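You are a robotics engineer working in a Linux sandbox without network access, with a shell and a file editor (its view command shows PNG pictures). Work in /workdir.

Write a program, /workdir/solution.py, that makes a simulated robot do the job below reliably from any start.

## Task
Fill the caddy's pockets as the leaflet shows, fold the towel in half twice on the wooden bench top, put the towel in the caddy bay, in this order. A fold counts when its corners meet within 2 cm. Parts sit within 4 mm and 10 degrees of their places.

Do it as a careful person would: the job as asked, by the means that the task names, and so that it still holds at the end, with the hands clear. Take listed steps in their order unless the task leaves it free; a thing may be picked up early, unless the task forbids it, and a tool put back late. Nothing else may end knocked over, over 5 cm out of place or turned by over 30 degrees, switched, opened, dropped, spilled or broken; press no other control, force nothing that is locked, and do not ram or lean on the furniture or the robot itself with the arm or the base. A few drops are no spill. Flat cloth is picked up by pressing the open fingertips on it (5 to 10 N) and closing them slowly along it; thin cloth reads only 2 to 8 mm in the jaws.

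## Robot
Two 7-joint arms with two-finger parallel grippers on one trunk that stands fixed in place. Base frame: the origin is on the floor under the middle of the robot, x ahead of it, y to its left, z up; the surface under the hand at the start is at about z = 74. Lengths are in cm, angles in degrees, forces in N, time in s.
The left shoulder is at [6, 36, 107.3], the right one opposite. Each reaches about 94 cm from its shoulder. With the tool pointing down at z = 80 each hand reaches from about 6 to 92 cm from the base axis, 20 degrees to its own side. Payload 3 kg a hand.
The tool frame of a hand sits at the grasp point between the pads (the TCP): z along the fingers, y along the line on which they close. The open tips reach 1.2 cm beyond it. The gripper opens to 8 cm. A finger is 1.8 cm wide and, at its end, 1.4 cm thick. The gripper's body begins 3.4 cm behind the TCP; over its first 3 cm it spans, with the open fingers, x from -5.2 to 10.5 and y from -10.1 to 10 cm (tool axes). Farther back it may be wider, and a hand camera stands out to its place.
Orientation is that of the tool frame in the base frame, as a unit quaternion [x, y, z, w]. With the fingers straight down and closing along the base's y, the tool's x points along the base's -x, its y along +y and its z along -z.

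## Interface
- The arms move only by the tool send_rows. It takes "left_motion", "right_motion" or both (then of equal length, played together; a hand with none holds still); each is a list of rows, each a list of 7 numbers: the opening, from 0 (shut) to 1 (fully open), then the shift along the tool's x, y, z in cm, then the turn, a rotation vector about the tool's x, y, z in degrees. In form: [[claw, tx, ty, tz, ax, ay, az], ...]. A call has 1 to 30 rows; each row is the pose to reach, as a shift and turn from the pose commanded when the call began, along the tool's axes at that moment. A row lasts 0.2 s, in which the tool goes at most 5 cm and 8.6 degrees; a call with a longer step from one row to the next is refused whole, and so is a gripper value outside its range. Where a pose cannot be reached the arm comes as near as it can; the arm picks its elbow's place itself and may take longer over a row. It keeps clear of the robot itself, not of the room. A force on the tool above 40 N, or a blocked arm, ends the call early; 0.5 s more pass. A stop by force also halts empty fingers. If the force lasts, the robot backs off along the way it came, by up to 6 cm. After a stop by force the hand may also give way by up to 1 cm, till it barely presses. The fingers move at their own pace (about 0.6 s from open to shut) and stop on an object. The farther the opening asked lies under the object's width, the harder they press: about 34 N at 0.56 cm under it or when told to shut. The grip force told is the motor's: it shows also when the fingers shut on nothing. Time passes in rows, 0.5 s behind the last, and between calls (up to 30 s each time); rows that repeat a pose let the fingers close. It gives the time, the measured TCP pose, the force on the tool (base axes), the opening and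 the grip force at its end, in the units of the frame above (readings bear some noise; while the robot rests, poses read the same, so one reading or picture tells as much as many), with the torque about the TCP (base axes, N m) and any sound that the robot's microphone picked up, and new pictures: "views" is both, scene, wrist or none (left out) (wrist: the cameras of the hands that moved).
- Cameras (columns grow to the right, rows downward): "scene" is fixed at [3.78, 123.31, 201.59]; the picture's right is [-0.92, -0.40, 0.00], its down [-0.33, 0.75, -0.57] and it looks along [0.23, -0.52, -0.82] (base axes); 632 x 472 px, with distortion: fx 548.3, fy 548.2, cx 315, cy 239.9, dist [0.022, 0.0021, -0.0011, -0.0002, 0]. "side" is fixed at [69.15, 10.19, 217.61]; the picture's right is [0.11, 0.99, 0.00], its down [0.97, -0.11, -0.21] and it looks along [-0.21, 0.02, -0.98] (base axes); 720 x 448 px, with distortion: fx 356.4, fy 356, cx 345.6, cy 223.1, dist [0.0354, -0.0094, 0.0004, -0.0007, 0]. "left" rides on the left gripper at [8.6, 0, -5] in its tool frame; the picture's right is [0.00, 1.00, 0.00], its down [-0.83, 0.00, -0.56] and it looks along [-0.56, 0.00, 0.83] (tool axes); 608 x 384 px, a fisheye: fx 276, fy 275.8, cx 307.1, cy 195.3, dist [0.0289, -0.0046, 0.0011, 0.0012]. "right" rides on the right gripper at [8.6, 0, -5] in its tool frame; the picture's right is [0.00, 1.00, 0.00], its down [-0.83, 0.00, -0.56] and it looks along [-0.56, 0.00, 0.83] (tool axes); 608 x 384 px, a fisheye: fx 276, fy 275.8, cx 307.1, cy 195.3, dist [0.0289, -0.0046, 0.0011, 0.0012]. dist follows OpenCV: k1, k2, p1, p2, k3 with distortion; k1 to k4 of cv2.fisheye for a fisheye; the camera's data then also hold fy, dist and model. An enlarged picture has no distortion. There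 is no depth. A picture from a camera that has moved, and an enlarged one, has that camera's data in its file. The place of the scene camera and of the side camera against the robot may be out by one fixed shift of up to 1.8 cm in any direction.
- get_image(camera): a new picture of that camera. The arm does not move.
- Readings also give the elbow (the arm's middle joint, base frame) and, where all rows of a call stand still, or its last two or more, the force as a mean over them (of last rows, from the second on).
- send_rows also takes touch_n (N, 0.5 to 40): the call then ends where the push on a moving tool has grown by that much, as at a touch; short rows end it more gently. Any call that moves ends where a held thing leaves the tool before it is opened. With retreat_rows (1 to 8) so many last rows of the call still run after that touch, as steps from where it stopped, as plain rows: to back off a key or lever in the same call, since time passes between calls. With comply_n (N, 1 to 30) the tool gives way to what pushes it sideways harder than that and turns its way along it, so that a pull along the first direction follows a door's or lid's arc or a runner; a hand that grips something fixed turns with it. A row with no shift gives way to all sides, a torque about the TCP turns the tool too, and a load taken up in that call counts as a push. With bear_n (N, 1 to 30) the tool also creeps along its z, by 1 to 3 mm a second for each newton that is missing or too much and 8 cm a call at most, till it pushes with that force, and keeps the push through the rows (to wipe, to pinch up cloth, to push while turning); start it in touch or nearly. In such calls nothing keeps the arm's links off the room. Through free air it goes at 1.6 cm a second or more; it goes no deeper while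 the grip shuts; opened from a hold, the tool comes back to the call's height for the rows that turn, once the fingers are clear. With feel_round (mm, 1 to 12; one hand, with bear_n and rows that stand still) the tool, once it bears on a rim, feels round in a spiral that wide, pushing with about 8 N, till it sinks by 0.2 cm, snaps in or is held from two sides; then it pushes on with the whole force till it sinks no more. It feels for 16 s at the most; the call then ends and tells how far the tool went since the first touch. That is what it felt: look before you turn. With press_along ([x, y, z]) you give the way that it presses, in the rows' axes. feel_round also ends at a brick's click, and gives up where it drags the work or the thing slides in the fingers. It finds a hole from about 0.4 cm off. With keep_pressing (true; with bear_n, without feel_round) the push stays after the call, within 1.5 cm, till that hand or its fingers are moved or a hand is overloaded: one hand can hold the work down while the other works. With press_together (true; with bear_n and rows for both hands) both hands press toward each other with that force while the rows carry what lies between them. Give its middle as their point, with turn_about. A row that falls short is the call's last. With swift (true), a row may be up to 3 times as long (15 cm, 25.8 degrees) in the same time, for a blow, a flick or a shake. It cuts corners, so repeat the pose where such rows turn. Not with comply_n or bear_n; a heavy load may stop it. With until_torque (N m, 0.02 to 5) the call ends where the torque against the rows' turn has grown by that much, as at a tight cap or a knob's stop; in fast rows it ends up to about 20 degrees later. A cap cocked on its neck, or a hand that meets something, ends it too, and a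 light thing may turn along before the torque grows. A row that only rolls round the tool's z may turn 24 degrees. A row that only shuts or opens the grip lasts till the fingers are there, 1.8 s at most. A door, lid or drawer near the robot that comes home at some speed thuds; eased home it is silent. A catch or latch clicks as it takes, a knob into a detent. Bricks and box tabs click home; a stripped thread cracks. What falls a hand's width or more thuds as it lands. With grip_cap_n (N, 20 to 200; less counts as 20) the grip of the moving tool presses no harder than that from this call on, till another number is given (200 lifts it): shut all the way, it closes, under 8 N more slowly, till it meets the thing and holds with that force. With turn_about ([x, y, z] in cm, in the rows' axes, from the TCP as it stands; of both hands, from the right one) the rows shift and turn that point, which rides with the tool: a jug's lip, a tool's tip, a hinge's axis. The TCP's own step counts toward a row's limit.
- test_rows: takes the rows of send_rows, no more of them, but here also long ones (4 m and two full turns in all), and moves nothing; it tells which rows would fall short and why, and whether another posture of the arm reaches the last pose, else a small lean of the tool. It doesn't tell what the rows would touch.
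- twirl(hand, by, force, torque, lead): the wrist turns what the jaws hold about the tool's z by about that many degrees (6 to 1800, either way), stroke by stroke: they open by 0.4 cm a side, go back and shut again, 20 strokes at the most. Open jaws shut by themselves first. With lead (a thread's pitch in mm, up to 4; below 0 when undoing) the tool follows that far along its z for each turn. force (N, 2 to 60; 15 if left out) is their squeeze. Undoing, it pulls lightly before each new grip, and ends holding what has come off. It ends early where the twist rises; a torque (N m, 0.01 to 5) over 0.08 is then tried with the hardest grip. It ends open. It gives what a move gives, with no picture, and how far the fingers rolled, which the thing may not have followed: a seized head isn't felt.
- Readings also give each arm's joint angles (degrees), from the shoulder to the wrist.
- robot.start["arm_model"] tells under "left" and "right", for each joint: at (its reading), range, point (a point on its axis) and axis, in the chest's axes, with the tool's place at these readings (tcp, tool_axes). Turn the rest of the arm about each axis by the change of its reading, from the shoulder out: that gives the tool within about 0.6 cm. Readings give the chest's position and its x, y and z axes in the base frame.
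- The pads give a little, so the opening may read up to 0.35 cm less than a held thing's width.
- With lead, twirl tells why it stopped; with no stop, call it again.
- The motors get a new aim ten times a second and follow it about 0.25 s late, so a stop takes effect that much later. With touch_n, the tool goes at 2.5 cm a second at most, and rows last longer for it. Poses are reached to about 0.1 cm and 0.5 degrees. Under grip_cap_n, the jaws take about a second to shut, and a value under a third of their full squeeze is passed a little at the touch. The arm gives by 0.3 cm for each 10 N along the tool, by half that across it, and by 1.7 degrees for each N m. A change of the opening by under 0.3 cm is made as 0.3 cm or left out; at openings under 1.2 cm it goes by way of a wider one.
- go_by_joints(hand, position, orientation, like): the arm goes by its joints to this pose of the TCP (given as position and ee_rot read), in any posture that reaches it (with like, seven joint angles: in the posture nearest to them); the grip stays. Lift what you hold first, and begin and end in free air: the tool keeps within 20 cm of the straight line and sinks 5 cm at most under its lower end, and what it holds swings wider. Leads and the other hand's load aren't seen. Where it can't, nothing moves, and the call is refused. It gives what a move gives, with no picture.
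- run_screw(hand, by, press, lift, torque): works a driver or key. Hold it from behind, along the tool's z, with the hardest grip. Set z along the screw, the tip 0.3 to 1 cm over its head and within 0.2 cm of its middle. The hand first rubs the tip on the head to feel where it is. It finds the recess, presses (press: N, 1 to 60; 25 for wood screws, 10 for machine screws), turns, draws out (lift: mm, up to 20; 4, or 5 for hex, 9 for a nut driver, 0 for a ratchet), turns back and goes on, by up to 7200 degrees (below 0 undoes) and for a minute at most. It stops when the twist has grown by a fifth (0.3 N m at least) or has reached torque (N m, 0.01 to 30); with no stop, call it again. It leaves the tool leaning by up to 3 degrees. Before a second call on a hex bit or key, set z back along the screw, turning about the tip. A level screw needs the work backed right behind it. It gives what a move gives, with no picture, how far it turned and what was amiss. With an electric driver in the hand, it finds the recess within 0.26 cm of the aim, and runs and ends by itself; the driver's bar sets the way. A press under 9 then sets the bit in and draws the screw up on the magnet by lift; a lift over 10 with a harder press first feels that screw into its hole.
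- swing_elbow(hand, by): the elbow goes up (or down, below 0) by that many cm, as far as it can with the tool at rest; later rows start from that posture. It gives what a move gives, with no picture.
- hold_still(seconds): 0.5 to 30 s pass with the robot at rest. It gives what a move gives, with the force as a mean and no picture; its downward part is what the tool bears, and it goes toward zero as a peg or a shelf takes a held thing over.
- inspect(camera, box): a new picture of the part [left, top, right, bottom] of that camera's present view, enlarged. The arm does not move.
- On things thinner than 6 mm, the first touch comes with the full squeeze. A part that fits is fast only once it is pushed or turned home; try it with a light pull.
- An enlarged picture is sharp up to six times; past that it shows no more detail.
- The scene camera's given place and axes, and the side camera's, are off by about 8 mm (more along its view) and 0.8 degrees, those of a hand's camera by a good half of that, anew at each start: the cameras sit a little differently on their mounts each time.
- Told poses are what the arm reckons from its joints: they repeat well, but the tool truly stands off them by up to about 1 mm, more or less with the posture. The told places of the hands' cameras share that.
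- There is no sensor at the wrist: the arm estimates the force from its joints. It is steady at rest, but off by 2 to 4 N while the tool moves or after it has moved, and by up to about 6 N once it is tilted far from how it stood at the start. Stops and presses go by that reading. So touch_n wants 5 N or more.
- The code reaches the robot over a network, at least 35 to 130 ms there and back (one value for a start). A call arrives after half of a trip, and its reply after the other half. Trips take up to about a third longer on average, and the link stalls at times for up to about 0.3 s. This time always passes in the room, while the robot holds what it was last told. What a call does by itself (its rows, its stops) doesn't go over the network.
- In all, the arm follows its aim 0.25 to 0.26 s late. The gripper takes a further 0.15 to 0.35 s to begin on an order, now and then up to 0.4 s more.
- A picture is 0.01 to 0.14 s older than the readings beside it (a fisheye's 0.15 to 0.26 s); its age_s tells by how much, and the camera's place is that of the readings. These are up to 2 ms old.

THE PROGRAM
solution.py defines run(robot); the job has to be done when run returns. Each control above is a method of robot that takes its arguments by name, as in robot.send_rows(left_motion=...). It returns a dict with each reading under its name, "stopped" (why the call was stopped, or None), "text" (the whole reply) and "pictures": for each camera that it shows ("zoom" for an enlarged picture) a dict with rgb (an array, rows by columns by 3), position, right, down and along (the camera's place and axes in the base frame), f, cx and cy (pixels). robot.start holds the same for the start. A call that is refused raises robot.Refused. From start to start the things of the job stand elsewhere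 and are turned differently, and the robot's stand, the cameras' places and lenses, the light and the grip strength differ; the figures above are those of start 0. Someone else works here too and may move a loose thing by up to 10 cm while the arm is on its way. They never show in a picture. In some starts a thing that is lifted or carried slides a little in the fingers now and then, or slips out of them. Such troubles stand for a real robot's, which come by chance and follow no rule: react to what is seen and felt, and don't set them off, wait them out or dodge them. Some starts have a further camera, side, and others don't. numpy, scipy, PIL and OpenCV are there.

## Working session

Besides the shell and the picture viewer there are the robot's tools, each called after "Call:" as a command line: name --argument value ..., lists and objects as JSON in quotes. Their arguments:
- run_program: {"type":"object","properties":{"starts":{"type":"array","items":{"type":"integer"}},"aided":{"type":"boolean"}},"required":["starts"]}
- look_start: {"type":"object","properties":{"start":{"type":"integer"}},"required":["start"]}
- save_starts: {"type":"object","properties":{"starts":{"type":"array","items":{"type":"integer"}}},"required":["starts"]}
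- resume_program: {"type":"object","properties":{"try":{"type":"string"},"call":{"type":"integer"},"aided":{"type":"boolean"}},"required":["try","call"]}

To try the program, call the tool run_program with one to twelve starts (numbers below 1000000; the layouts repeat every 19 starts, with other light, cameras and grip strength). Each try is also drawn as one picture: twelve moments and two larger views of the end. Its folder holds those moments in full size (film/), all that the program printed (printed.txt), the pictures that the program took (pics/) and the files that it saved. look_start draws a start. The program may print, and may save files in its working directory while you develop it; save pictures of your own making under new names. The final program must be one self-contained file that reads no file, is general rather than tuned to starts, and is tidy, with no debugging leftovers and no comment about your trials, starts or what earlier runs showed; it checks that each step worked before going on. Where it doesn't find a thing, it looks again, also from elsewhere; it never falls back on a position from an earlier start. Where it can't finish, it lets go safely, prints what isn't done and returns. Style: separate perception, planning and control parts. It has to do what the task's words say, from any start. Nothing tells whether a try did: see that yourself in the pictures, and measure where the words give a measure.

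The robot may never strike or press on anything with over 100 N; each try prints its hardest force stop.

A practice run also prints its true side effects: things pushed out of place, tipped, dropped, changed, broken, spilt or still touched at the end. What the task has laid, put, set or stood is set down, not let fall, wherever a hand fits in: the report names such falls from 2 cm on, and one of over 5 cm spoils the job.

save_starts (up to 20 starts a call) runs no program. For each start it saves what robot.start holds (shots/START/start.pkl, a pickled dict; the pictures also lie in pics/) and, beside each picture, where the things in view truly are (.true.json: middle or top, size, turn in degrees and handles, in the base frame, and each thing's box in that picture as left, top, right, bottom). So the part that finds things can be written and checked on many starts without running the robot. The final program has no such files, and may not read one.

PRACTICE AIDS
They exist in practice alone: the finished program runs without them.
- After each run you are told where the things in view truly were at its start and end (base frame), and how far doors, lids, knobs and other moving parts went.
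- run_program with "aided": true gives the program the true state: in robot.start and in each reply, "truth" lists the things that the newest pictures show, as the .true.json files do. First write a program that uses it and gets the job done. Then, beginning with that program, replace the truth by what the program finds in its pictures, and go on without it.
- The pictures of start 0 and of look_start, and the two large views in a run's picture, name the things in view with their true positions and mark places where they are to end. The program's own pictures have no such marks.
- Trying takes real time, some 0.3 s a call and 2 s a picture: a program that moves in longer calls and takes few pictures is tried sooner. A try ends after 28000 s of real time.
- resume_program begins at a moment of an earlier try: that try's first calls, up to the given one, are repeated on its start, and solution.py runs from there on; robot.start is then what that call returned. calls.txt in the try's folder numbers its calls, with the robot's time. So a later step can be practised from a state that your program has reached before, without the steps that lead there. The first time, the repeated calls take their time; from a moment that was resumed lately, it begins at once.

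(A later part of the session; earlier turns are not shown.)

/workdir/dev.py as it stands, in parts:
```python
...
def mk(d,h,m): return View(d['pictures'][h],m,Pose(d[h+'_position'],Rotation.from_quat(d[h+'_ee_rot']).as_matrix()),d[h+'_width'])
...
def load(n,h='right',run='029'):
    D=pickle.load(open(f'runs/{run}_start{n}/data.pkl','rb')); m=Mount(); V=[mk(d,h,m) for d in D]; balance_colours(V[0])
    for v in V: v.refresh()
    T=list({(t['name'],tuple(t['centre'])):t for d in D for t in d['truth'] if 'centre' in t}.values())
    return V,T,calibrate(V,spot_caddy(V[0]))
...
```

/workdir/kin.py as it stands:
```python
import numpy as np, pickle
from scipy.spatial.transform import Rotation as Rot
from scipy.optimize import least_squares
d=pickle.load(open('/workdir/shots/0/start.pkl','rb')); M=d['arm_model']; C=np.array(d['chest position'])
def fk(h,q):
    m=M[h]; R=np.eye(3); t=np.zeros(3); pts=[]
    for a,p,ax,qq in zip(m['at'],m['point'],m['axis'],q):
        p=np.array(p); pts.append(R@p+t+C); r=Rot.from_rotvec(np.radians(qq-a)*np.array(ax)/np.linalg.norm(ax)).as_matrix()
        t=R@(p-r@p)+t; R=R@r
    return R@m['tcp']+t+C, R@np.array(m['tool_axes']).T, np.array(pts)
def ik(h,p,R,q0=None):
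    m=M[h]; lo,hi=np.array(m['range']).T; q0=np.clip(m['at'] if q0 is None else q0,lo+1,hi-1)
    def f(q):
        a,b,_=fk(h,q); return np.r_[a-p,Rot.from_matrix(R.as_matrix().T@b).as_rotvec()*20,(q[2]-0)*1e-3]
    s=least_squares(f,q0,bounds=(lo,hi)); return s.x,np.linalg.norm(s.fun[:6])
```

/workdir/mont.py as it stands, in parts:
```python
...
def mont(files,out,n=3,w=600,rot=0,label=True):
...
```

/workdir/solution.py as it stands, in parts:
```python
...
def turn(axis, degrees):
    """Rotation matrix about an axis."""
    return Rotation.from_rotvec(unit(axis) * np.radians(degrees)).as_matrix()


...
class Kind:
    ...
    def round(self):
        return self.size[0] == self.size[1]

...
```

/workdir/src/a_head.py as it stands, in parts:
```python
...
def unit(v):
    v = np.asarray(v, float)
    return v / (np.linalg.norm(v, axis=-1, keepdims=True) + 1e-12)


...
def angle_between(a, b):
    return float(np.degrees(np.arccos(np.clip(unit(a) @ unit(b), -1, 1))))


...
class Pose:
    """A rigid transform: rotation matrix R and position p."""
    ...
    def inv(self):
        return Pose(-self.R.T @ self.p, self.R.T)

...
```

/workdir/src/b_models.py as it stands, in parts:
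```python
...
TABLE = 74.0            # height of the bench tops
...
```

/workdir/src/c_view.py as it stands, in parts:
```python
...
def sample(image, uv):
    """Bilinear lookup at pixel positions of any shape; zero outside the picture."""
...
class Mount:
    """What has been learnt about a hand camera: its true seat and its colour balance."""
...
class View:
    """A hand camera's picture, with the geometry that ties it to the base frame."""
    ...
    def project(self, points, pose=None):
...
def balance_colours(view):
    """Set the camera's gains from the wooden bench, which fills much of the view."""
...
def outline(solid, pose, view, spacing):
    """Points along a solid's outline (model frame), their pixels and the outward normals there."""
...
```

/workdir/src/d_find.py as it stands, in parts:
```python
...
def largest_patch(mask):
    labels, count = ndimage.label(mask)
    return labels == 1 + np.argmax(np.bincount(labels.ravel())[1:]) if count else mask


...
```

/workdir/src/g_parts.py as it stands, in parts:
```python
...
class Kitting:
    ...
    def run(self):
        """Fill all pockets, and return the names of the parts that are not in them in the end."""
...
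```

```bash
cd /workdir; cat ex.py; sed -n '1,58p' src/c_view.py
```

```text
import numpy as np, pickle, time, os, sys, re
from scipy.spatial.transform import Rotation as Rot
from PIL import Image
np.set_printoptions(precision=2,suppress=True,linewidth=200)
DOWN=Rot.from_quat([0,1,0,0])
def ry(a): return Rot.from_euler('y',a,degrees=True)
def rz(a): return Rot.from_euler('z',a,degrees=True)
def rx(a): return Rot.from_euler('x',a,degrees=True)
T0=time.time()
def L(*a):
    with open('log.txt','a') as f: print(f'[{time.time()-T0:.0f}]',*a,file=f)
def start_no(): return int(re.findall(r'start(\d+)',os.getcwd())[-1])
class X:
    def __init__(s,robot):
        s.robot=robot; s.r=robot.start; s.g={h:(1.0 if s.r[h+'_width']>7.5 else 0.0 if s.r[h+'_grip_force']>5 else s.r[h+'_width']/8) for h in('left','right')}
    def pose(s,h): return np.array(s.r[h+'_position'],float),Rot.from_quat(s.r[h+'_ee_rot'])
    def log(s,hs,tag=''):
        r=s.r
        L(tag,r['time_s'],(r['stopped'] or '')[:70],*[f"{h[0]} {r[h+'_position']} F{r.get(h+'_mean force',r[h+'_wrist_force'])} w{r[h+'_width']} g{r[h+'_grip_force']}" for h in hs])
        t=[l for l in r['text'].split('\n') if l and not re.match(r'(time_s|left_|right_|chest|truth|pictures|left joints allow|right joints allow|stops so far)',l)]
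        if t: L('   TEXT',' | '.join(t)[:400])
    def path(s,P,v=4.5,w=8,hold=0,**k):
        """P: hand -> list of (p,R,g)"""
        hs=list(P); cur={h:(*s.pose(h),s.g[h]) for h in hs}; seq={h:[] for h in hs}
        for i in range(len(P[hs[0]])):
            n=1; tg={}
            for h in hs:
                p,R,g=P[h][i]; p0,R0,g0=cur[h]
                tg[h]=(p0 if p is None else np.array(p,float),R0 if R is None else R,g0 if g is None else g)
                n=max(n,int(np.ceil(max(np.linalg.norm(tg[h][0]-p0)/v,np.degrees((R0.inv()*tg[h][1]).magnitude())/w))))
            for h in hs:
                p,R,g=tg[h]; p0,R0,g0=cur[h]; rv=(R0.inv()*R).as_rotvec()
                seq[h]+=[(p0+(p-p0)*j/n,R0*Rot.from_rotvec(rv*j/n),g) for j in range(1,n+1)]
                cur[h]=tg[h]
        for h in hs: seq[h]+=[seq[h][-1]]*hold
        N=len(seq[hs[0]]); views=k.pop('views',None)
        for a in range(0,N,30):
            m={}
            for h in hs:
                p0,R0=s.pose(h)
                m[h+'_motion']=[[float(g),*map(float,R0.inv().apply(p-p0)),*map(float,(R0.inv()*R).as_rotvec(degrees=True))] for p,R,g in seq[h][a:a+30]]
                s.g[h]=m[h+'_motion'][-1][0]
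            if views and a+30>=N: m['views']=views
            s.r=s.robot.send_rows(**m,**k); s.log(hs)
            if s.r['stopped']: break
        return s.r
    def move(s,h,p=None,R=None,g=None,**k): return s.path({h:[(p,R,g)]},**k)
    def rows(s,h,m,**k):
        s.r=s.robot.send_rows(**{h+'_motion':[list(map(float,x)) for x in m]},**k); s.g[h]=m[-1][0]; s.log([h],'rows'); return s.r
    def zoom(s,c,b):
        return s.robot.inspect(camera=c,box=[int(round(x)) for x in b])['pictures']['zoom']
    def zoom_at(s,h,P,half):
        p,R=s.pose(h); c=p+R.apply([8.6,0,-5]); d=R.inv().apply(np.array(P)-c)
        x=d[1];y=-.829*d[0]-.559*d[2];z=-.559*d[0]+.829*d[2]
        r=np.hypot(x,y); th=np.arctan2(r,z); u=307+276*th*x/r; v=195+276*th*y/r
        return s.zoom(h,[max(u-half,0),max(v-half,0),min(u+half,607),min(v+half,383)])
    def towel(s,r=None):
        t=[t for t in (r or s.r)['truth'] if t['name']=='towel']
        if t: L('towel',t[0]['own_corners'],t[0]['lies_open'],t[0]['top_z']); return t[0]
def pinch(x,h,p,R,w=5.6,F=7,n=12,views=None):
    g=w/8
    x.move(h,[p[0],p[1],85],R,g=g)
    x.move(h,[p[0],p[1],76.5],R,v=3)
    x.move(h,[p[0],p[1],75.5],R,v=1)
    x.rows(h,[[g,0,0,0,0,0,0]]*3+[[g*(1-i/n),0,0,0,0,0,0] for i in range(1,n+1)]+[[0,0,0,0,0,0,0]]*1,bear_n=F,**({'views':views} if views else {}))
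def next_exp():
    import fcntl
    with open('/workdir/queue.txt','r+') as f:
        fcntl.flock(f,fcntl.LOCK_EX); n=int(f.read()); f.seek(0); f.write(str(n+1)); f.truncate()
    L('EXP',n); return n
def sweep(x,h,pin,d,w,F=7,n=8,keep=1.0,yawflip=False,views=None):
    """inner finger face at pin; outer finger w further along d; keep=1: inner finger stays"""
    d=np.array([d[0],d[1],0.]); d/=np.linalg.norm(d); yaw=(np.degrees(np.arctan2(d[1],d[0]))-90+90)%180-90+(180 if yawflip else 0)
    R=rz(yaw)*DOWN; s=np.sign(R.apply([0,1,0])@d); p=np.array([pin[0],pin[1],0])+d*w/2; g=w/8
    x.move(h,[p[0],p[1],83],R,g=g)
    x.move(h,[p[0],p[1],76.6],R,v=3)
    x.move(h,[p[0],p[1],75.4],R,v=0.6)
    x.rows(h,[[g,0,0,0,0,0,0]]*3+[[g*(1-i/n),0,-s*keep*w/2*i/n,0,0,0,0] for i in range(1,n+1)]+[[0,0,-s*keep*w/2,0,0,0,0]]*1,bear_n=F,**({'views':views} if views else {}))
def U(v):
    v=np.array([v[0],v[1],0.]); return v/np.linalg.norm(v)
def sw(x,jobs,F=7,n=7):
    """jobs: hand -> (edge point, outward dir, depth, margin, yaw hint)"""
    A={}
    for h,(e,d,dep,mar,hint) in jobs.items():
        d=U(d); yaw=np.degrees(np.arctan2(d[1],d[0]))-90; yaw=hint+(yaw-hint+90)%180-90
        R=rz(yaw)*DOWN; w=dep+mar; p=np.array([e[0],e[1],0])+d*(mar-w/2); A[h]=(p,R,w,np.sign(R.apply([0,1,0])@d),yaw)
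    x.path({h:[(a[0]+[0,0,85],a[1],a[2]/8)] for h,a in A.items()})
    x.path({h:[(a[0]+[0,0,76.6],a[1],None)] for h,a in A.items()},v=3)
    x.path({h:[(a[0]+[0,0,75.45],a[1],None)] for h,a in A.items()},v=.6)
    m={h+'_motion':[[float(v) for v in r] for r in [[w/8,0,0,0,0,0,0]]*3+[[w/8*(1-i/n),0,-s*w/2*i/n,0,0,0,0] for i in range(1,n+1)]+[[0,0,-s*w/2,0,0,0,0]]] for h,(p,R,w,s,_) in A.items()}
    x.r=x.robot.send_rows(**m,bear_n=F); x.log(list(A),'sweep')
    for h in A: x.g[h]=0
    if x.r['stopped']: x.path({h:[(None,None,0)] for h in A},hold=2)
    return {h:a[4] for h,a in A.items()}
def release(x,dirs,w=4.5,up=8):
    x.path({h:[(x.pose(h)[0]+np.array(d)*w/2*i/4,None,w/8*i/4) for i in range(1,5)] for h,d in dirs.items()},hold=1)
    x.path({h:[(x.pose(h)[0]+[0,0,up],None,None)] for h in dirs},v=2.5)
def sw1(x,h,e,d,dep=3.3,mar=1,hint=0,thick=0,F=7,n=7,z=75.45):
    d=U(d); yaw=np.degrees(np.arctan2(d[1],d[0]))-90; yaw=hint+(yaw-hint+90)%180-90
    w=dep+mar; R=Rot.from_rotvec(np.cross([0,0,1],d)*np.arctan2(thick,w))*rz(yaw)*DOWN; p=np.array([e[0],e[1],0])+d*(mar-w/2)
    x.move(h,p+[0,0,85],R,w/8); x.move(h,p+[0,0,77.2+thick/2],R,v=3); x.move(h,p+[0,0,z+thick/2],R,v=.6)
    t=R.inv().apply(-d*w/2-[0,0,thick/2])
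    x.rows(h,[[w/8,0,0,0,0,0,0]]*3+[[w/8*(1-i/n),*(t*i/n),0,0,0] for i in range(1,n+1)]+[[0,*t,0,0,0]],bear_n=F)
    if x.r['stopped']: x.move(h,g=0,hold=2)
    return yaw
def slide(x,h,p,yaw,D,turn=0,w=7,F=6,z=74):
    R=rz(yaw)*DOWN; g=w/8
    x.move(h,[p[0],p[1],84],R,g); x.move(h,[p[0],p[1],z+3.5],R,v=3); x.move(h,[p[0],p[1],z+1.65],R,v=.6)
    x.rows(h,[[g,0,0,0,0,0,0]]*4,bear_n=F)
    n=int(max(np.linalg.norm(D)/1.2,abs(turn)/5,2))+1; k=(n+29)//30; n=(n+k-1)//k
    for _ in range(k):
        t=x.pose(h)[1].inv().apply([D[0]/k,D[1]/k,0])
        x.rows(h,[[g,*(t*i/n),0,0,-turn/k*i/n] for i in range(1,n+1)],bear_n=F)
    x.move(h,x.pose(h)[0]+[0,0,8],v=2)


# ======================================================================================
# Perception: pictures, colours and outlines
# ======================================================================================

WOOD_RGB = vec(215, 192, 140)       # pictures are balanced so that the bench shows this colour


def ramp(value, low, high):
    return np.clip((value - low) / (high - low), 0, 1)


def band(value, *steps):
    return ramp(value, steps[0], steps[1]) * ramp(value, steps[3], steps[2])


def colour_map(rgb, name):
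    """How much each pixel looks like a colour class, from 0 to 1."""
    r, g, b = np.moveaxis(rgb, -1, 0)
    top = rgb.max(-1)
    scale = top + 20
    chroma = (top - rgb.min(-1)) / scale
    if name == 'green':
        return ramp((g - np.maximum(r, b)) / scale, 0.04, 0.24)
    if name == 'blue':
        return ramp((b - r) / scale, 0.18, 0.42) * ramp((b - g) / scale, 0.08, 0.2) * ramp((g - r) / scale, -0.02, 0.06)
    if name == 'purple':
        return ramp((b - g) / scale, 0.1, 0.35) * ramp((r - g) / scale, 0.02, 0.1)
    if name == 'yellow':
        return ramp((g - b) / (g + 20), 0.36, 0.52) * ramp(g / (r + 1), 0.68, 0.78) * ramp(g / (r + 1), 1.25, 1.1)
    if name == 'red':
        return ramp((r - g) / scale, 0.3, 0.55) * ramp((g - b) / scale, 0.12, 0.05) * ramp((r - b) / scale, 0.2, 0.4)
    if name == 'orange':
        return ramp((r - g) / scale, 0.2, 0.42) * ramp((g - b) / scale, 0.04, 0.1)
    if name == 'foam':
        return ramp(top, 170, 100) * ramp((r - b) / scale, 0.45, 0.15)
    if name == 'black':
        return ramp(top, 85, 45) * ramp(chroma, 0.5, 0.35)
    if name == 'white':
        return ramp(top, 90, 140) * ramp(chroma, 0.25, 0.14) * ramp((r - b) / scale, -0.05, 0.0)
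    if name == 'grey':
        return ramp(top, 80, 110) * ramp(chroma, 0.25, 0.12)
    if name == 'brown':
        return band(g / (r + 1), 0.66, 0.72, 0.81, 0.86) * band(b / (g + 1), 0.6, 0.67, 0.85, 0.92) * ramp(r, 50, 80)
    if name == 'wood':
        return band(g / (r + 1), 0.8, 0.85, 0.96, 1.0) * band(b / (g + 1), 0.5, 0.58, 0.85, 0.92) * ramp(r, 60, 100)
    raise KeyError(name)


def sample(image, uv):
    """Bilinear lookup at pixel positions of any shape; zero outside the picture."""
    flat = np.asarray(uv, np.float32).reshape(-1, 2)
    spare = -len(flat) % 1024
    grid = np.vstack([flat, np.zeros((spare + 1024, 2), np.float32)]).reshape(-1, 1024, 2)
    values = cv2.remap(image, grid, None, cv2.INTER_LINEAR)
    return values.reshape(-1, *image.shape[2:])[:len(flat)].reshape(*np.shape(uv)[:-1], *image.shape[2:])
```

```bash
cd /workdir; ls runs | tr '\n' ' '; ls runs/011_start1/pics runs/015_start1/pics runs/006_start1/pics | grep png | tr '\n' ' '; python - <<'E'
import json,glob,numpy as np
for n in range(19):
    for f in glob.glob(f'shots/{n}/pics/*.true.json'):
        T=json.load(open(f)); T=T if isinstance(T,list) else T.get('things',T)
        t=[t for t in T if t['name']=='towel']
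        if t: print(n,t[0]['own_corners'],t[0].get('size'),t[0]['top_z'],t[0]['lies_open']); break
print(t[0])
E
```

```text
002_start0 003_start0 004_start0 004_start1 004_start2 004_start7 005_start23 005_start4 005_start42 005_start61 005_start80 005_start99 006_start1 006_start15 006_start2 006_start7 007_start1 008_start1 009_start1 010_start1 010_start13 010_start15 010_start2 011_start1 012_start1 013_start1 014_start1 015_start1 016_start1 017_start1 018_start1 019_start1 020_start1 021_start1 022_start1 023_start1 024_start1 025_start1 026_start1 027_start1 028_start1 029_start19 029_start20 029_start21 029_start22 029_start23 029_start24 029_start25 029_start27 029_start28 029_start29 029_start31 029_start33 030_start29 031_start19 032_start0 032_start2 032_start9 033_start1 033_start10 033_start12 033_start17 033_start3 033_start6 000_left.png 000_right.png 000_scene.png 000_side.png 014_left.png 017_left.png 020_zoom.png 022_right.png 023_left.png 024_left.png 024_right.png 024_scene.png 025_left.png 026_left.png 026_right.png 026_scene.png 027_left.png 029_left.png 029_right.png 029_scene.png 030_left.png 035_left.png 038_left.png 045_left.png 046_left.png 046_right.png 046_scene.png 047_left.png 048_left.png 048_right.png 048_scene.png 049_left.png 054_left.png 060_left.png 061_left.png 061_right.png 061_scene.png 062_left.png 063_left.png 063_right.png 063_scene.png 064_left.png 065_left.png 065_right.png 065_scene.png 066_left.png 067_left.png 067_right.png 067_scene.png 068_left.png 073_left.png 078_left.png 080_left.png 086_left.png 090_left.png 093_left.png 097_left.png 0 [[55.9, 37.6, 74.1], [53.2, 50.4, 75.6], [51.2, 48.2, 74.1], [39.9, 30.4, 74.1]] None 81.2 0.25
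1 [[59.0, 45.1, 74.1], [61.9, 56.2, 74.1], [54.7, 58.2, 74.1], [41.8, 39.1, 74.1]] None 80.8 0.31
2 [[57.3, 44.0, 74.1], [56.6, 54.1, 74.1], [54.0, 54.0, 74.1], [40.0, 39.6, 74.1]] None 80.2 0.32
3 [[56.4, 35.0, 74.1], [60.4, 42.8, 76.9], [53.2, 43.9, 74.1], [42.4, 27.0, 74.1]] None 80.8 0.24
4 [[56.0, 35.6, 74.1], [56.3, 45.3, 77.2], [48.7, 45.8, 74.1], [41.6, 23.5, 74.1]] None 79.9 0.3
5 [[54.3, 40.2, 74.1], [52.4, 51.7, 75.2], [55.0, 40.7, 78.5], [40.0, 29.4, 74.1]] None 80.1 0.24
6 [[51.7, 39.6, 74.1], [49.4, 50.8, 74.1], [49.2, 47.7, 76.1], [37.5, 30.6, 74.1]] None 81.7 0.24
7 [[55.8, 40.5, 74.1], [55.6, 52.7, 74.1], [52.4, 51.8, 74.1], [41.0, 37.0, 74.1]] None 80.6 0.29
8 [[56.3, 28.9, 74.1], [53.9, 37.5, 77.1], [54.2, 24.8, 80.7], [42.1, 21.7, 74.1]] None 81.3 0.24
9 [[57.4, 46.6, 74.1], [57.3, 59.9, 77.2], [48.6, 55.7, 74.1], [42.9, 38.4, 74.1]] None 80.5 0.27
10 [[51.8, 41.7, 74.1], [51.8, 52.9, 74.1], [53.7, 45.0, 77.9], [45.4, 34.4, 75.9]] None 80.2 0.24
11 [[57.0, 38.3, 74.1], [63.3, 45.3, 76.3], [51.5, 47.0, 76.0], [42.2, 31.0, 74.1]] None 80.5 0.28
12 [[53.9, 40.0, 74.1], [57.4, 47.2, 76.4], [52.7, 42.4, 78.2], [37.4, 31.2, 74.1]] None 79.9 0.25
13 [[55.4, 40.7, 74.1], [54.8, 53.3, 75.1], [52.4, 50.8, 74.1], [38.9, 32.9, 74.1]] None 80.2 0.29
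14 [[62.0, 33.4, 74.1], [65.2, 42.5, 77.4], [55.6, 47.2, 74.1], [43.9, 26.7, 74.1]] None 80.4 0.31
15 [[58.8, 43.9, 74.1], [58.8, 53.7, 77.3], [55.2, 56.3, 74.1], [43.0, 34.8, 74.1]] None 80.1 0.31
16 [[50.5, 39.7, 74.1], [49.5, 50.4, 74.1], [42.8, 51.4, 74.1], [37.3, 29.9, 74.2]] None 80.6 0.28
17 [[50.2, 39.2, 74.1], [50.5, 51.5, 74.1], [50.0, 38.8, 79.5], [38.3, 29.1, 74.1]] None 80.3 0.26
18 [[52.8, 39.3, 74.1], [51.1, 50.3, 74.1], [41.3, 51.2, 74.1], [38.8, 31.1, 74.1]] None 81.3 0.29
{'name': 'towel', 'centre': [47.5, 39.1, 76.0], 'corners': [[38.8, 31.1, 74.1], [47.7, 29.1, 78.1], [57.4, 44.8, 74.7], [41.3, 51.2, 74.1]], 'top_z': 81.3, 'own_corners': [[52.8, 39.3, 74.1], [51.1, 50.3, 74.1], [41.3, 51.2, 74.1], [38.8, 31.1, 74.1]], 'lies_open': 0.29, 'box': [358, 225, 425, 296]}
```

```bash
cd /workdir; cat mont.py; python - <<'E'
import pickle,cv2,numpy as np
ims=[]
for n in (19,20,22,25,28,31):
    D=pickle.load(open(f'runs/029_start{n}/data.pkl','rb')); ims.append(D[0]['pictures']['left']['rgb'][:, 60:560])
im=np.vstack([np.hstack(ims[:3]),np.hstack(ims[3:])]); cv2.imwrite('v/m.png',im[...,::-1])
E
```

```text
import sys,glob
from PIL import Image, ImageDraw
def mont(files,out,n=3,w=600,rot=0,label=True):
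    ims=[]
    for f in files:
        im=Image.open(f).convert('RGB') if isinstance(f,str) else Image.fromarray(f)
        if rot: im=im.rotate(rot,expand=True)
        im=im.resize((w,int(im.height*w/im.width)),Image.LANCZOS)
        if label and isinstance(f,str): ImageDraw.Draw(im).text((3,3),f.split('/')[-1][:-4],fill=(255,0,255),font_size=16)
        ims.append(im)
    h=max(i.height for i in ims); m=(len(ims)+n-1)//n
    M=Image.new('RGB',(w*min(n,len(ims)),h*m))
    for i,im in enumerate(ims): M.paste(im,((i%n)*w,(i//n)*h))
    M.save(out,quality=90)
if __name__=='__main__':
    mont(sys.argv[5:],sys.argv[1],int(sys.argv[2]),int(sys.argv[3]),int(sys.argv[4]))
```

View /workdir/v/m.png

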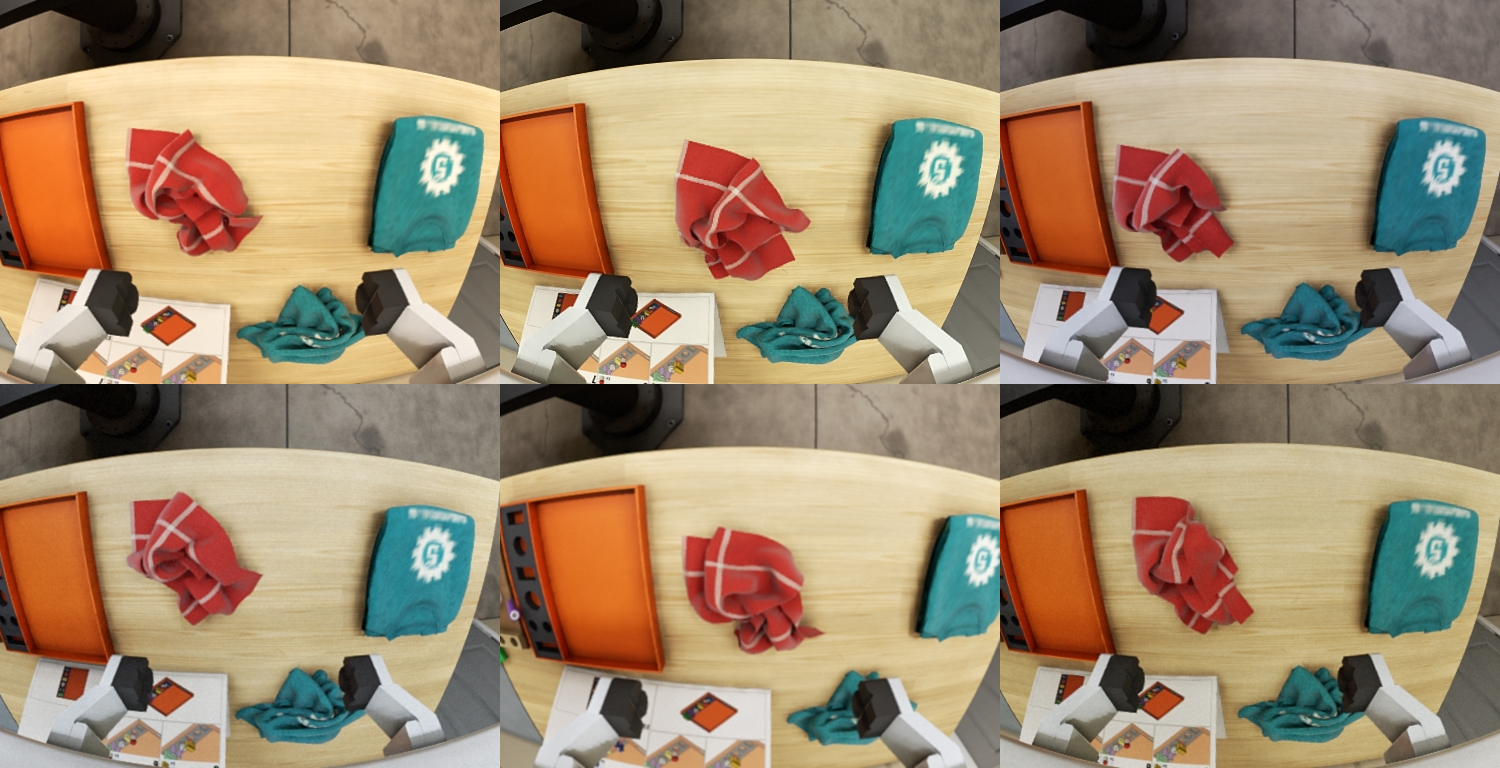

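```bash
cd /workdir
cat > t19.py <<'E'
from kin import *
def R_(yaw,pitch): return Rot.from_euler('z',yaw,degrees=True)*Rot.from_euler('y',pitch+180,degrees=True)
for z in (75.4,86,100,116):
  for pitch in (0,-10,-20,-30,-45):
    o=[]
    for x in (35,40,45,50,55,60):
        lo,hi=0,70
        for _ in range(7):
            y=(lo+hi)/2; q,e=ik('right',np.array([x,y,z]),R_(90,pitch),[60,50,0,40,0,60,-30])
            if e<.05 and q[3]>15: lo=y
            else: hi=y
        o.append(round(lo,1))
    print(z,pitch,o)
E
OMP_NUM_THREADS=1 python t19.py; sed -n '/def run/,$p' runs/011_start1/solution.py; sed -n '/def run/,$p' runs/010_start1/solution.py; grep -n -i "stop" runs/010_start*/log.txt | head -8 | cut -c1-260
```

```text
75.4 0 [38.3, 36.1, 33.4, 30.6, 26.8, 22.4]
75.4 -10 [41.6, 39.4, 36.6, 33.4, 30.1, 25.7]
75.4 -20 [43.8, 42.1, 39.4, 36.1, 32.8, 28.4]
75.4 -30 [45.9, 43.8, 41.6, 38.3, 35.0, 30.6]
75.4 -45 [47.6, 45.4, 43.2, 39.9, 36.6, 32.8]
86 0 [39.4, 37.2, 34.5, 31.7, 27.9, 24.1]
86 -10 [42.7, 40.5, 37.7, 35.0, 31.2, 27.3]
86 -20 [45.4, 43.2, 41.0, 37.7, 34.5, 30.6]
86 -30 [48.1, 45.9, 43.2, 40.5, 37.2, 32.8]
86 -45 [50.3, 48.1, 45.9, 43.2, 39.9, 35.5]
100 0 [37.7, 35.5, 32.8, 30.1, 26.2, 21.9]
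100 -10 [41.6, 39.4, 36.6, 33.9, 30.1, 26.2]
100 -20 [44.8, 43.2, 40.5, 37.2, 33.9, 29.5]
100 -30 [48.1, 45.9, 43.2, 40.5, 37.2, 32.8]
100 -45 [51.4, 49.2, 47.0, 43.8, 40.5, 36.6]
116 0 [32.3, 30.1, 27.3, 24.1, 19.7, 15.3]
116 -10 [36.6, 34.5, 31.7, 28.4, 24.1, 19.7]
116 -20 [41.0, 38.3, 35.5, 32.3, 28.4, 24.1]
116 -30 [44.3, 42.1, 39.4, 36.1, 32.3, 27.9]
116 -45 [49.2, 47.0, 44.3, 41.0, 37.7, 33.4]
def run(robot):
    x=X(robot)
    def corners(cam='left'): return np.array(x.towel(robot.get_image(camera=cam))['own_corners'])
    def look():
        x.path({'left':[([44,45,108],rz(-90)*DOWN,1)],'right':[([38,5,100],rz(90)*DOWN,1)]}); return corners()
    x.move('right',[38,5,100],rz(90)*DOWN,1)
    C=look()
    sw(x,{'left':(C[3]+[0,-1.2,0],[-1,0],3.3,1,-90),'right':(C[0]+[0,1.4,0],[-1,0],3.3,1,90)})
    corners()
    x.path({'left':[([45,55,85],None,None),([60,57,102],None,None)],'right':[([45,27,85],None,None),([60,27,102],rz(90)*ry(-15)*DOWN,None)]},v=3,views='both'); corners()
    x.path({'left':[([56,57,100],None,None),([37,57,79],None,None),([36,57,76.2],None,None)],'right':[([56,27,100],None,None),([37,27,79],rz(90)*DOWN,None),([36,27,76.2],None,None)]},v=2,views='both'); corners()
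    release(x,{'left':[-1,0,0],'right':[-1,0,0]})
    C=look()
    sw(x,{'left':(C[3]+[0,-1.2,0],[-1,0],3.3,1,-90),'right':(C[0]+[0,1.2,0],[-1,0],3.3,1,90)})
    corners()
    l,r=x.pose('left')[0],x.pose('right')[0]
    def both(pts,**k): x.path({'left':[([a,l[1],b],None,None) for a,b in pts],'right':[([a,r[1],b],None,None) for a,b in pts]},**k)
    both([(l[0]+3,82),(48,92),(48,101),(34,101)],v=3,hold=3,views='both'); corners()
    both([(37,98.5),(50,86)],v=2,hold=1,views='both'); C=corners()
    bx=(C[1][0]+C[2][0])/2
    both([(bx+12,84),(bx+5,80)],v=2,views='both'); C=corners()
    x.path({'left':[([C[2][0]+3.3,C[2][1]-1.2,76.6],None,None)],'right':[([C[1][0]+3.3,C[1][1]+1.2,76.6],None,None)]},v=1.5,views='both'); corners()
    release(x,{'left':[-1,0,0],'right':[-1,0,0]})
    C=look()
def run(robot):
    x=X(robot)
    def corners(cam='left'): return np.array(x.towel(robot.get_image(camera=cam))['own_corners'])
    c=np.array(x.towel()['own_corners'][3])
    x.move('right',[40,-5,105],rz(90)*DOWN)
    sw(x,{'left':(c,[-1,-1],3.5,1,-45)})
    p=x.pose('left')[0]
    x.path({'left':[(p+[0,0,10],None,None),([35,33,120],None,None)]},v=3)
    if x.r['left_width']<0.05: return
    x.path({'left':[([60,45,97],None,None)]},v=2)
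    x.move('right',[38,15,98],rz(90)*DOWN,views='both'); C=corners('right'); c=C[1]
    x.move('left',x.pose('left')[0]+[0,max(0,29-c[1]),0],v=2)
    C=corners('right'); c=C[1]; d=c-x.pose('left')[0]
    sw(x,{'right':(c,d,3.2,1,90)})
    if x.r['right_width']<0.05: return
    x.path({'left':[([58,56,100],None,None),([60,62,100],rz(45)*DOWN,None)],'right':[([42,30,90],None,None),([58,25,100],rz(135)*DOWN,None)]},v=3,views='both'); corners()
    x.path({'left':[([36,64,78],None,None)],'right':[([36,27,78],None,None)]},v=2)
    release(x,{'left':[0,0,0]})
    x.move('left',[52,48,108],DOWN,g=1,views='both'); C=corners()
    sw(x,{'left':(C[2],[1,0],3.2,1,90)})
    if x.r['left_width']<0.05: return
    x.path({'left':[([52,55,95],None,None),([62,58.5,103],rz(-45)*DOWN,None)],'right':[([45,27,95],None,None),([62,28,103],rz(135)*ry(0)*DOWN,None)]},v=3,views='both'); corners()
    x.path({'left':[([37,58.5,76.5],None,None)],'right':[([37,28,76.5],None,None)]},v=2); corners()
    release(x,{'left':[-.7,.7,0],'right':[-.7,-.7,0]})
    x.path({'left':[([50,43,108],DOWN,1)],'right':[([38,10,100],rz(90)*DOWN,1)]},views='both'); C=corners()
runs/010_start13/log.txt:6:[22] sweep 9.8 stopped in row 11 (left hand): the force on the tool passed its limit  l [41.45, 35.44, 75.39] F[-0.1, 3.0, 0.9] w0.2 g26.8
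```

```bash
cd /workdir; cat > src/d_towel.py <<'E'


# ======================================================================================
# Perception: the towel
# ======================================================================================

CELL_CM = 0.2
BENCH_GRID = np.stack(np.meshgrid(np.arange(24, 84, CELL_CM), np.arange(-20, 100, CELL_CM), [TABLE + 0.15],
                                  indexing='ij'), -1)[:, :, 0]


def round_brush(radius):
    return cv2.getStructuringElement(cv2.MORPH_ELLIPSE, (2 * int(radius / CELL_CM) + 1,) * 2)


def towel_mask(view, height=0.0):
    """The cells of BENCH_GRID in which a view shows the towel: red cloth, and the pale stripes that adjoin it."""
    uv = view.project(BENCH_GRID + height * Z)
    r, g, b = np.moveaxis(sample(view.rgb, uv) + 6, -1, 0)
    redness, clear = np.log(r * b / (g * g)), sample(view.clear, uv) > 0.5
    red = np.uint8(clear & (redness > 0.55) & (r > 1.7 * g) & (r > 1.5 * b) & (g - b < 0.1 * r))
    red = cv2.morphologyEx(red, cv2.MORPH_OPEN, round_brush(0.2))
    pale = clear & (redness > 0.0) & (r > 1.12 * g) & (g - b < 0.12 * r) & (cv2.dilate(red, round_brush(1.0)) > 0)
    cloth = cv2.morphologyEx(red | pale, cv2.MORPH_CLOSE, round_brush(0.4))
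    return ndimage.binary_fill_holes(largest_patch(cv2.morphologyEx(cloth, cv2.MORPH_OPEN, round_brush(0.2)) > 0))


@dataclass(eq=False)
class Corner:
    """A convex corner of the towel's outline."""
    tip: np.ndarray
    sides: np.ndarray       # the directions in which the outline leaves the tip: clockwise, anticlockwise
    straight: np.ndarray    # how far the outline runs straight along each of them

    @property
    def angle(self):
        return angle_between(*self.sides)

    @property
    def outward(self):
        return -unit(self.sides.sum(0))

    @property
    def doubt(self):
        """Near 0 for what looks like a true corner of the cloth, lying flat."""
        return max(self.angle - 92, (88 - self.angle) / 3, 0) / 15 + np.maximum(7 - self.straight, 0).sum() / 6

    def __repr__(self): return f'({self.tip[0]:.1f},{self.tip[1]:.1f} a{self.angle:.0f} s{self.straight[0]:.0f}/{self.straight[1]:.0f})'  # DEV


class Outline:
    """The towel's outline on the bench: points at even spacing, anticlockwise."""

    def __init__(self, mask):
        self.mask, self.area = mask, mask.sum() * CELL_CM ** 2
        self.points, self.corners = np.zeros((0, 3)), []
        if self.area < 10:
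            return
        ring = max(cv2.findContours(np.uint8(mask), cv2.RETR_EXTERNAL, cv2.CHAIN_APPROX_NONE)[0], key=len)[:, 0]
        ring = ndimage.gaussian_filter1d(BENCH_GRID[ring[:, 1], ring[:, 0]], 1.0, axis=0, mode='wrap')
        ring = ring if np.cross(ring, np.roll(ring, -1, 0))[:, 2].sum() > 0 else ring[::-1]
        along = np.r_[0, np.cumsum(np.linalg.norm(np.roll(ring, -1, 0) - ring, axis=1))]
        self.points = np.stack([np.interp(np.arange(0, along[-1], CELL_CM), along[:-1], axis, period=along[-1])
                                for axis in ring.T], -1)
        span = int(3.0 / CELL_CM)
        back, ahead = (unit(np.roll(self.points, shift, 0) - self.points) for shift in (span, -span))
        bend = np.degrees(np.arctan2(np.cross(ahead, back)[:, 2], -(ahead * back).sum(1)))
        peaks = (bend > 40) & (bend == ndimage.maximum_filter1d(bend, 2 * span, mode='wrap'))
        self.corners = [self._corner(index) for index in np.flatnonzero(peaks)]

    def _corner(self, index):
        ring = np.roll(self.points, -index, 0)
        runs = [ring[:len(ring) // 2:-1], ring[:len(ring) // 2]]
        lines = [fit_line(run[int(0.8 / CELL_CM):int(5.0 / CELL_CM)]) for run in runs]
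        (start, way), (other_start, other_way) = lines
        tip = start + way * np.cross(other_start - start, other_way)[2] / (np.cross(way, other_way)[2] + 1e-9)
        tip = tip if np.linalg.norm(tip - ring[0]) < 0.9 else ring[0]
        return Corner(tip, np.array([way, other_way]), np.array([straight_length(run) for run in runs]))

    def nearest(self, point, within):
        """The corner nearest to a point, or None."""
        near = [corner for corner in self.corners if np.linalg.norm((corner.tip - point)[:2]) < within]
        return min(near, key=lambda corner: np.linalg.norm(corner.tip - point), default=None)


def fit_line(points):
    """A point on the line that fits some points best, and its direction from the first toward the last."""
    way = np.linalg.svd(points - points.mean(0), full_matrices=False)[2][0]
    return points.mean(0), way * np.sign(way @ (points[-1] - points[0]))


def straight_length(run):
    """How far a run of points keeps close to its chord."""
    for end in range(10, len(run), 3):
        chord = run[end] - run[3]
        if abs(np.cross(run[3:end] - run[3], unit(chord))[:, 2]).max() > 0.35 + 0.02 * np.linalg.norm(chord):
            return np.linalg.norm(run[end - 3] - run[0])
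    return np.linalg.norm(run[-1] - run[0])
E
cat > tw.py <<'E'
from dev import *
import json
def view_of(f,mount=None):
    j=json.load(open(f[:-3]+'json')); j['rgb']=cv2.imread(f)[...,::-1].copy()
    u,_,vt=np.linalg.svd(np.array([j['right'],j['down'],j['along']]).T); cam=Pose(j['position'],u@vt)
    tool=cam@Pose((8.6,0,-5),np.array([(0,1,0),(-.829,0,-.559),(-.559,0,.829)]).T).inv()
    v=View(j,mount or Mount(),tool,8.0)
    if mount is None: balance_colours(v)
    return v
def ortho(v,o=None,y0=15,y1=80,k=1.2,C=None):
    im=np.clip(sample(v.rgb,v.project(BENCH_GRID)),0,255).astype(np.uint8); im=cv2.resize(im,None,fx=k,fy=k)
    px=lambda p:tuple(int(round(a)) for a in ((p[1]+20)/CELL_CM*k,(p[0]-24)/CELL_CM*k))
    if o:
        for p in o.points: im[px(p)[1],px(p)[0]]=(0,255,255)
        for c in o.corners:
            for s,l in zip(c.sides,c.straight): cv2.line(im,px(c.tip),px(c.tip+s*min(l,3)),(0,0,255),1)
            cv2.putText(im,f'{c.doubt:.1f}',px(c.tip+2*c.outward),0,.4,(0,0,0),1)
    if C is not None:
        for i,c in enumerate(C): cv2.putText(im,str(i+1),px(c),0,.45,(0,160,0),2)
    return im[:int(52/CELL_CM*k),px((0,y0))[0]:px((0,y1))[0]]
if __name__=='__main__':
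    ims=[]
    for n in (19,20,22,25,28,29,31,33):
        D=pickle.load(open(f'runs/029_start{n}/data.pkl','rb')); v=mk(D[0],'left',Mount()); balance_colours(v)
        t=time.time(); o=Outline(towel_mask(v)); print(n,round(time.time()-t,2),round(o.area),o.corners); ims.append(ortho(v,o,10,75))
    for f in ('011_start1/pics/029','011_start1/pics/046','011_start1/pics/067','015_start1/pics/097'):
        try: v=view_of(f'runs/{f}_left.png'); o=Outline(towel_mask(v)); print(round(o.area),o.corners); ims.append(ortho(v,o,10,75))
        except Exception as e: print(e)
    mont(ims,'v/m.png',4,390)
E
OMP_NUM_THREADS=1 python tw.py
```

```text
19 0.14 284 [(39.1,30.1 a92 s8/11), (53.2,29.8 a103 s4/7), (60.3,38.0 a74 s4/6), (58.9,45.7 a135 s4/7), (54.5,49.4 a89 s7/3), (40.5,39.3 a146 s4/9)]
20 0.08 342 [(41.7,38.9 a91 s11/9), (58.0,37.0 a130 s11/4), (65.5,42.0 a102 s5/3), (66.2,49.1 a128 s5/8), (61.8,55.9 a91 s8/6), (55.1,57.8 a31 s3/3)]
22 0.09 269 [(41.7,27.8 a91 s8/12), (55.9,25.4 a98 s4/7), (61.9,35.5 a78 s4/5), (60.2,43.4 a82 s3/3), (51.1,43.4 a151 s2/7), (43.1,37.9 a140 s8/2)]
25 0.14 250 [(37.8,30.8 a91 s6/10), (48.1,29.8 a104 s6/8), (58.2,38.4 a78 s4/4), (55.2,45.7 a146 s4/7), (49.9,50.1 a83 s8/4), (37.3,39.2 a127 s9/3)]
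28 0.09 296 [(43.7,38.4 a90 s4/11), (57.6,40.7 a108 s5/5), (63.5,48.3 a80 s5/4), (62.9,55.1 a130 s2/4), (59.5,59.2 a68 s3/4), (49.9,56.4 a158 s3/6), (42.3,44.2 a153 s9/2)]
29 0.08 251 [(39.5,32.5 a102 s7/5), (50.7,31.7 a117 s9/5), (57.6,39.6 a100 s5/3), (57.1,47.3 a127 s5/7), (51.5,52.4 a85 s7/6), (41.6,44.5 a140 s4/7)]
31 0.08 261 [(37.1,31.0 a93 s8/13), (59.3,39.5 a108 s5/3), (55.7,48.4 a70 s2/7), (37.8,38.9 a128 s3/8)]
33 0.09 343 [(44.1,27.4 a93 s12/11), (59.0,24.9 a114 s9/2), (68.9,31.5 a86 s3/4), (66.0,43.7 a69 s3/7), (55.3,47.3 a82 s7/7)]
[Errno 2] No such file or directory: 'runs/011_start1/pics/029_left.json'
1004 [(44.0,-20.0 a89 s16/18), (62.0,-20.0 a144 s17/2), (65.7,-18.6 a109 s2/6), (63.2,46.9 a16 s2/9), (59.3,45.2 a43 s5/40)]
70 [(35.7,62.9 a91 s14/6), (36.1,56.5 a30 s6/4), (43.7,56.7 a33 s4/5), (50.6,57.1 a30 s2/7), (49.9,63.9 a93 s7/14)]
236 [(38.5,27.7 a79 s20/13), (51.4,28.4 a91 s13/19), (50.5,47.8 a91 s19/11), (39.3,47.8 a86 s11/20)]
```

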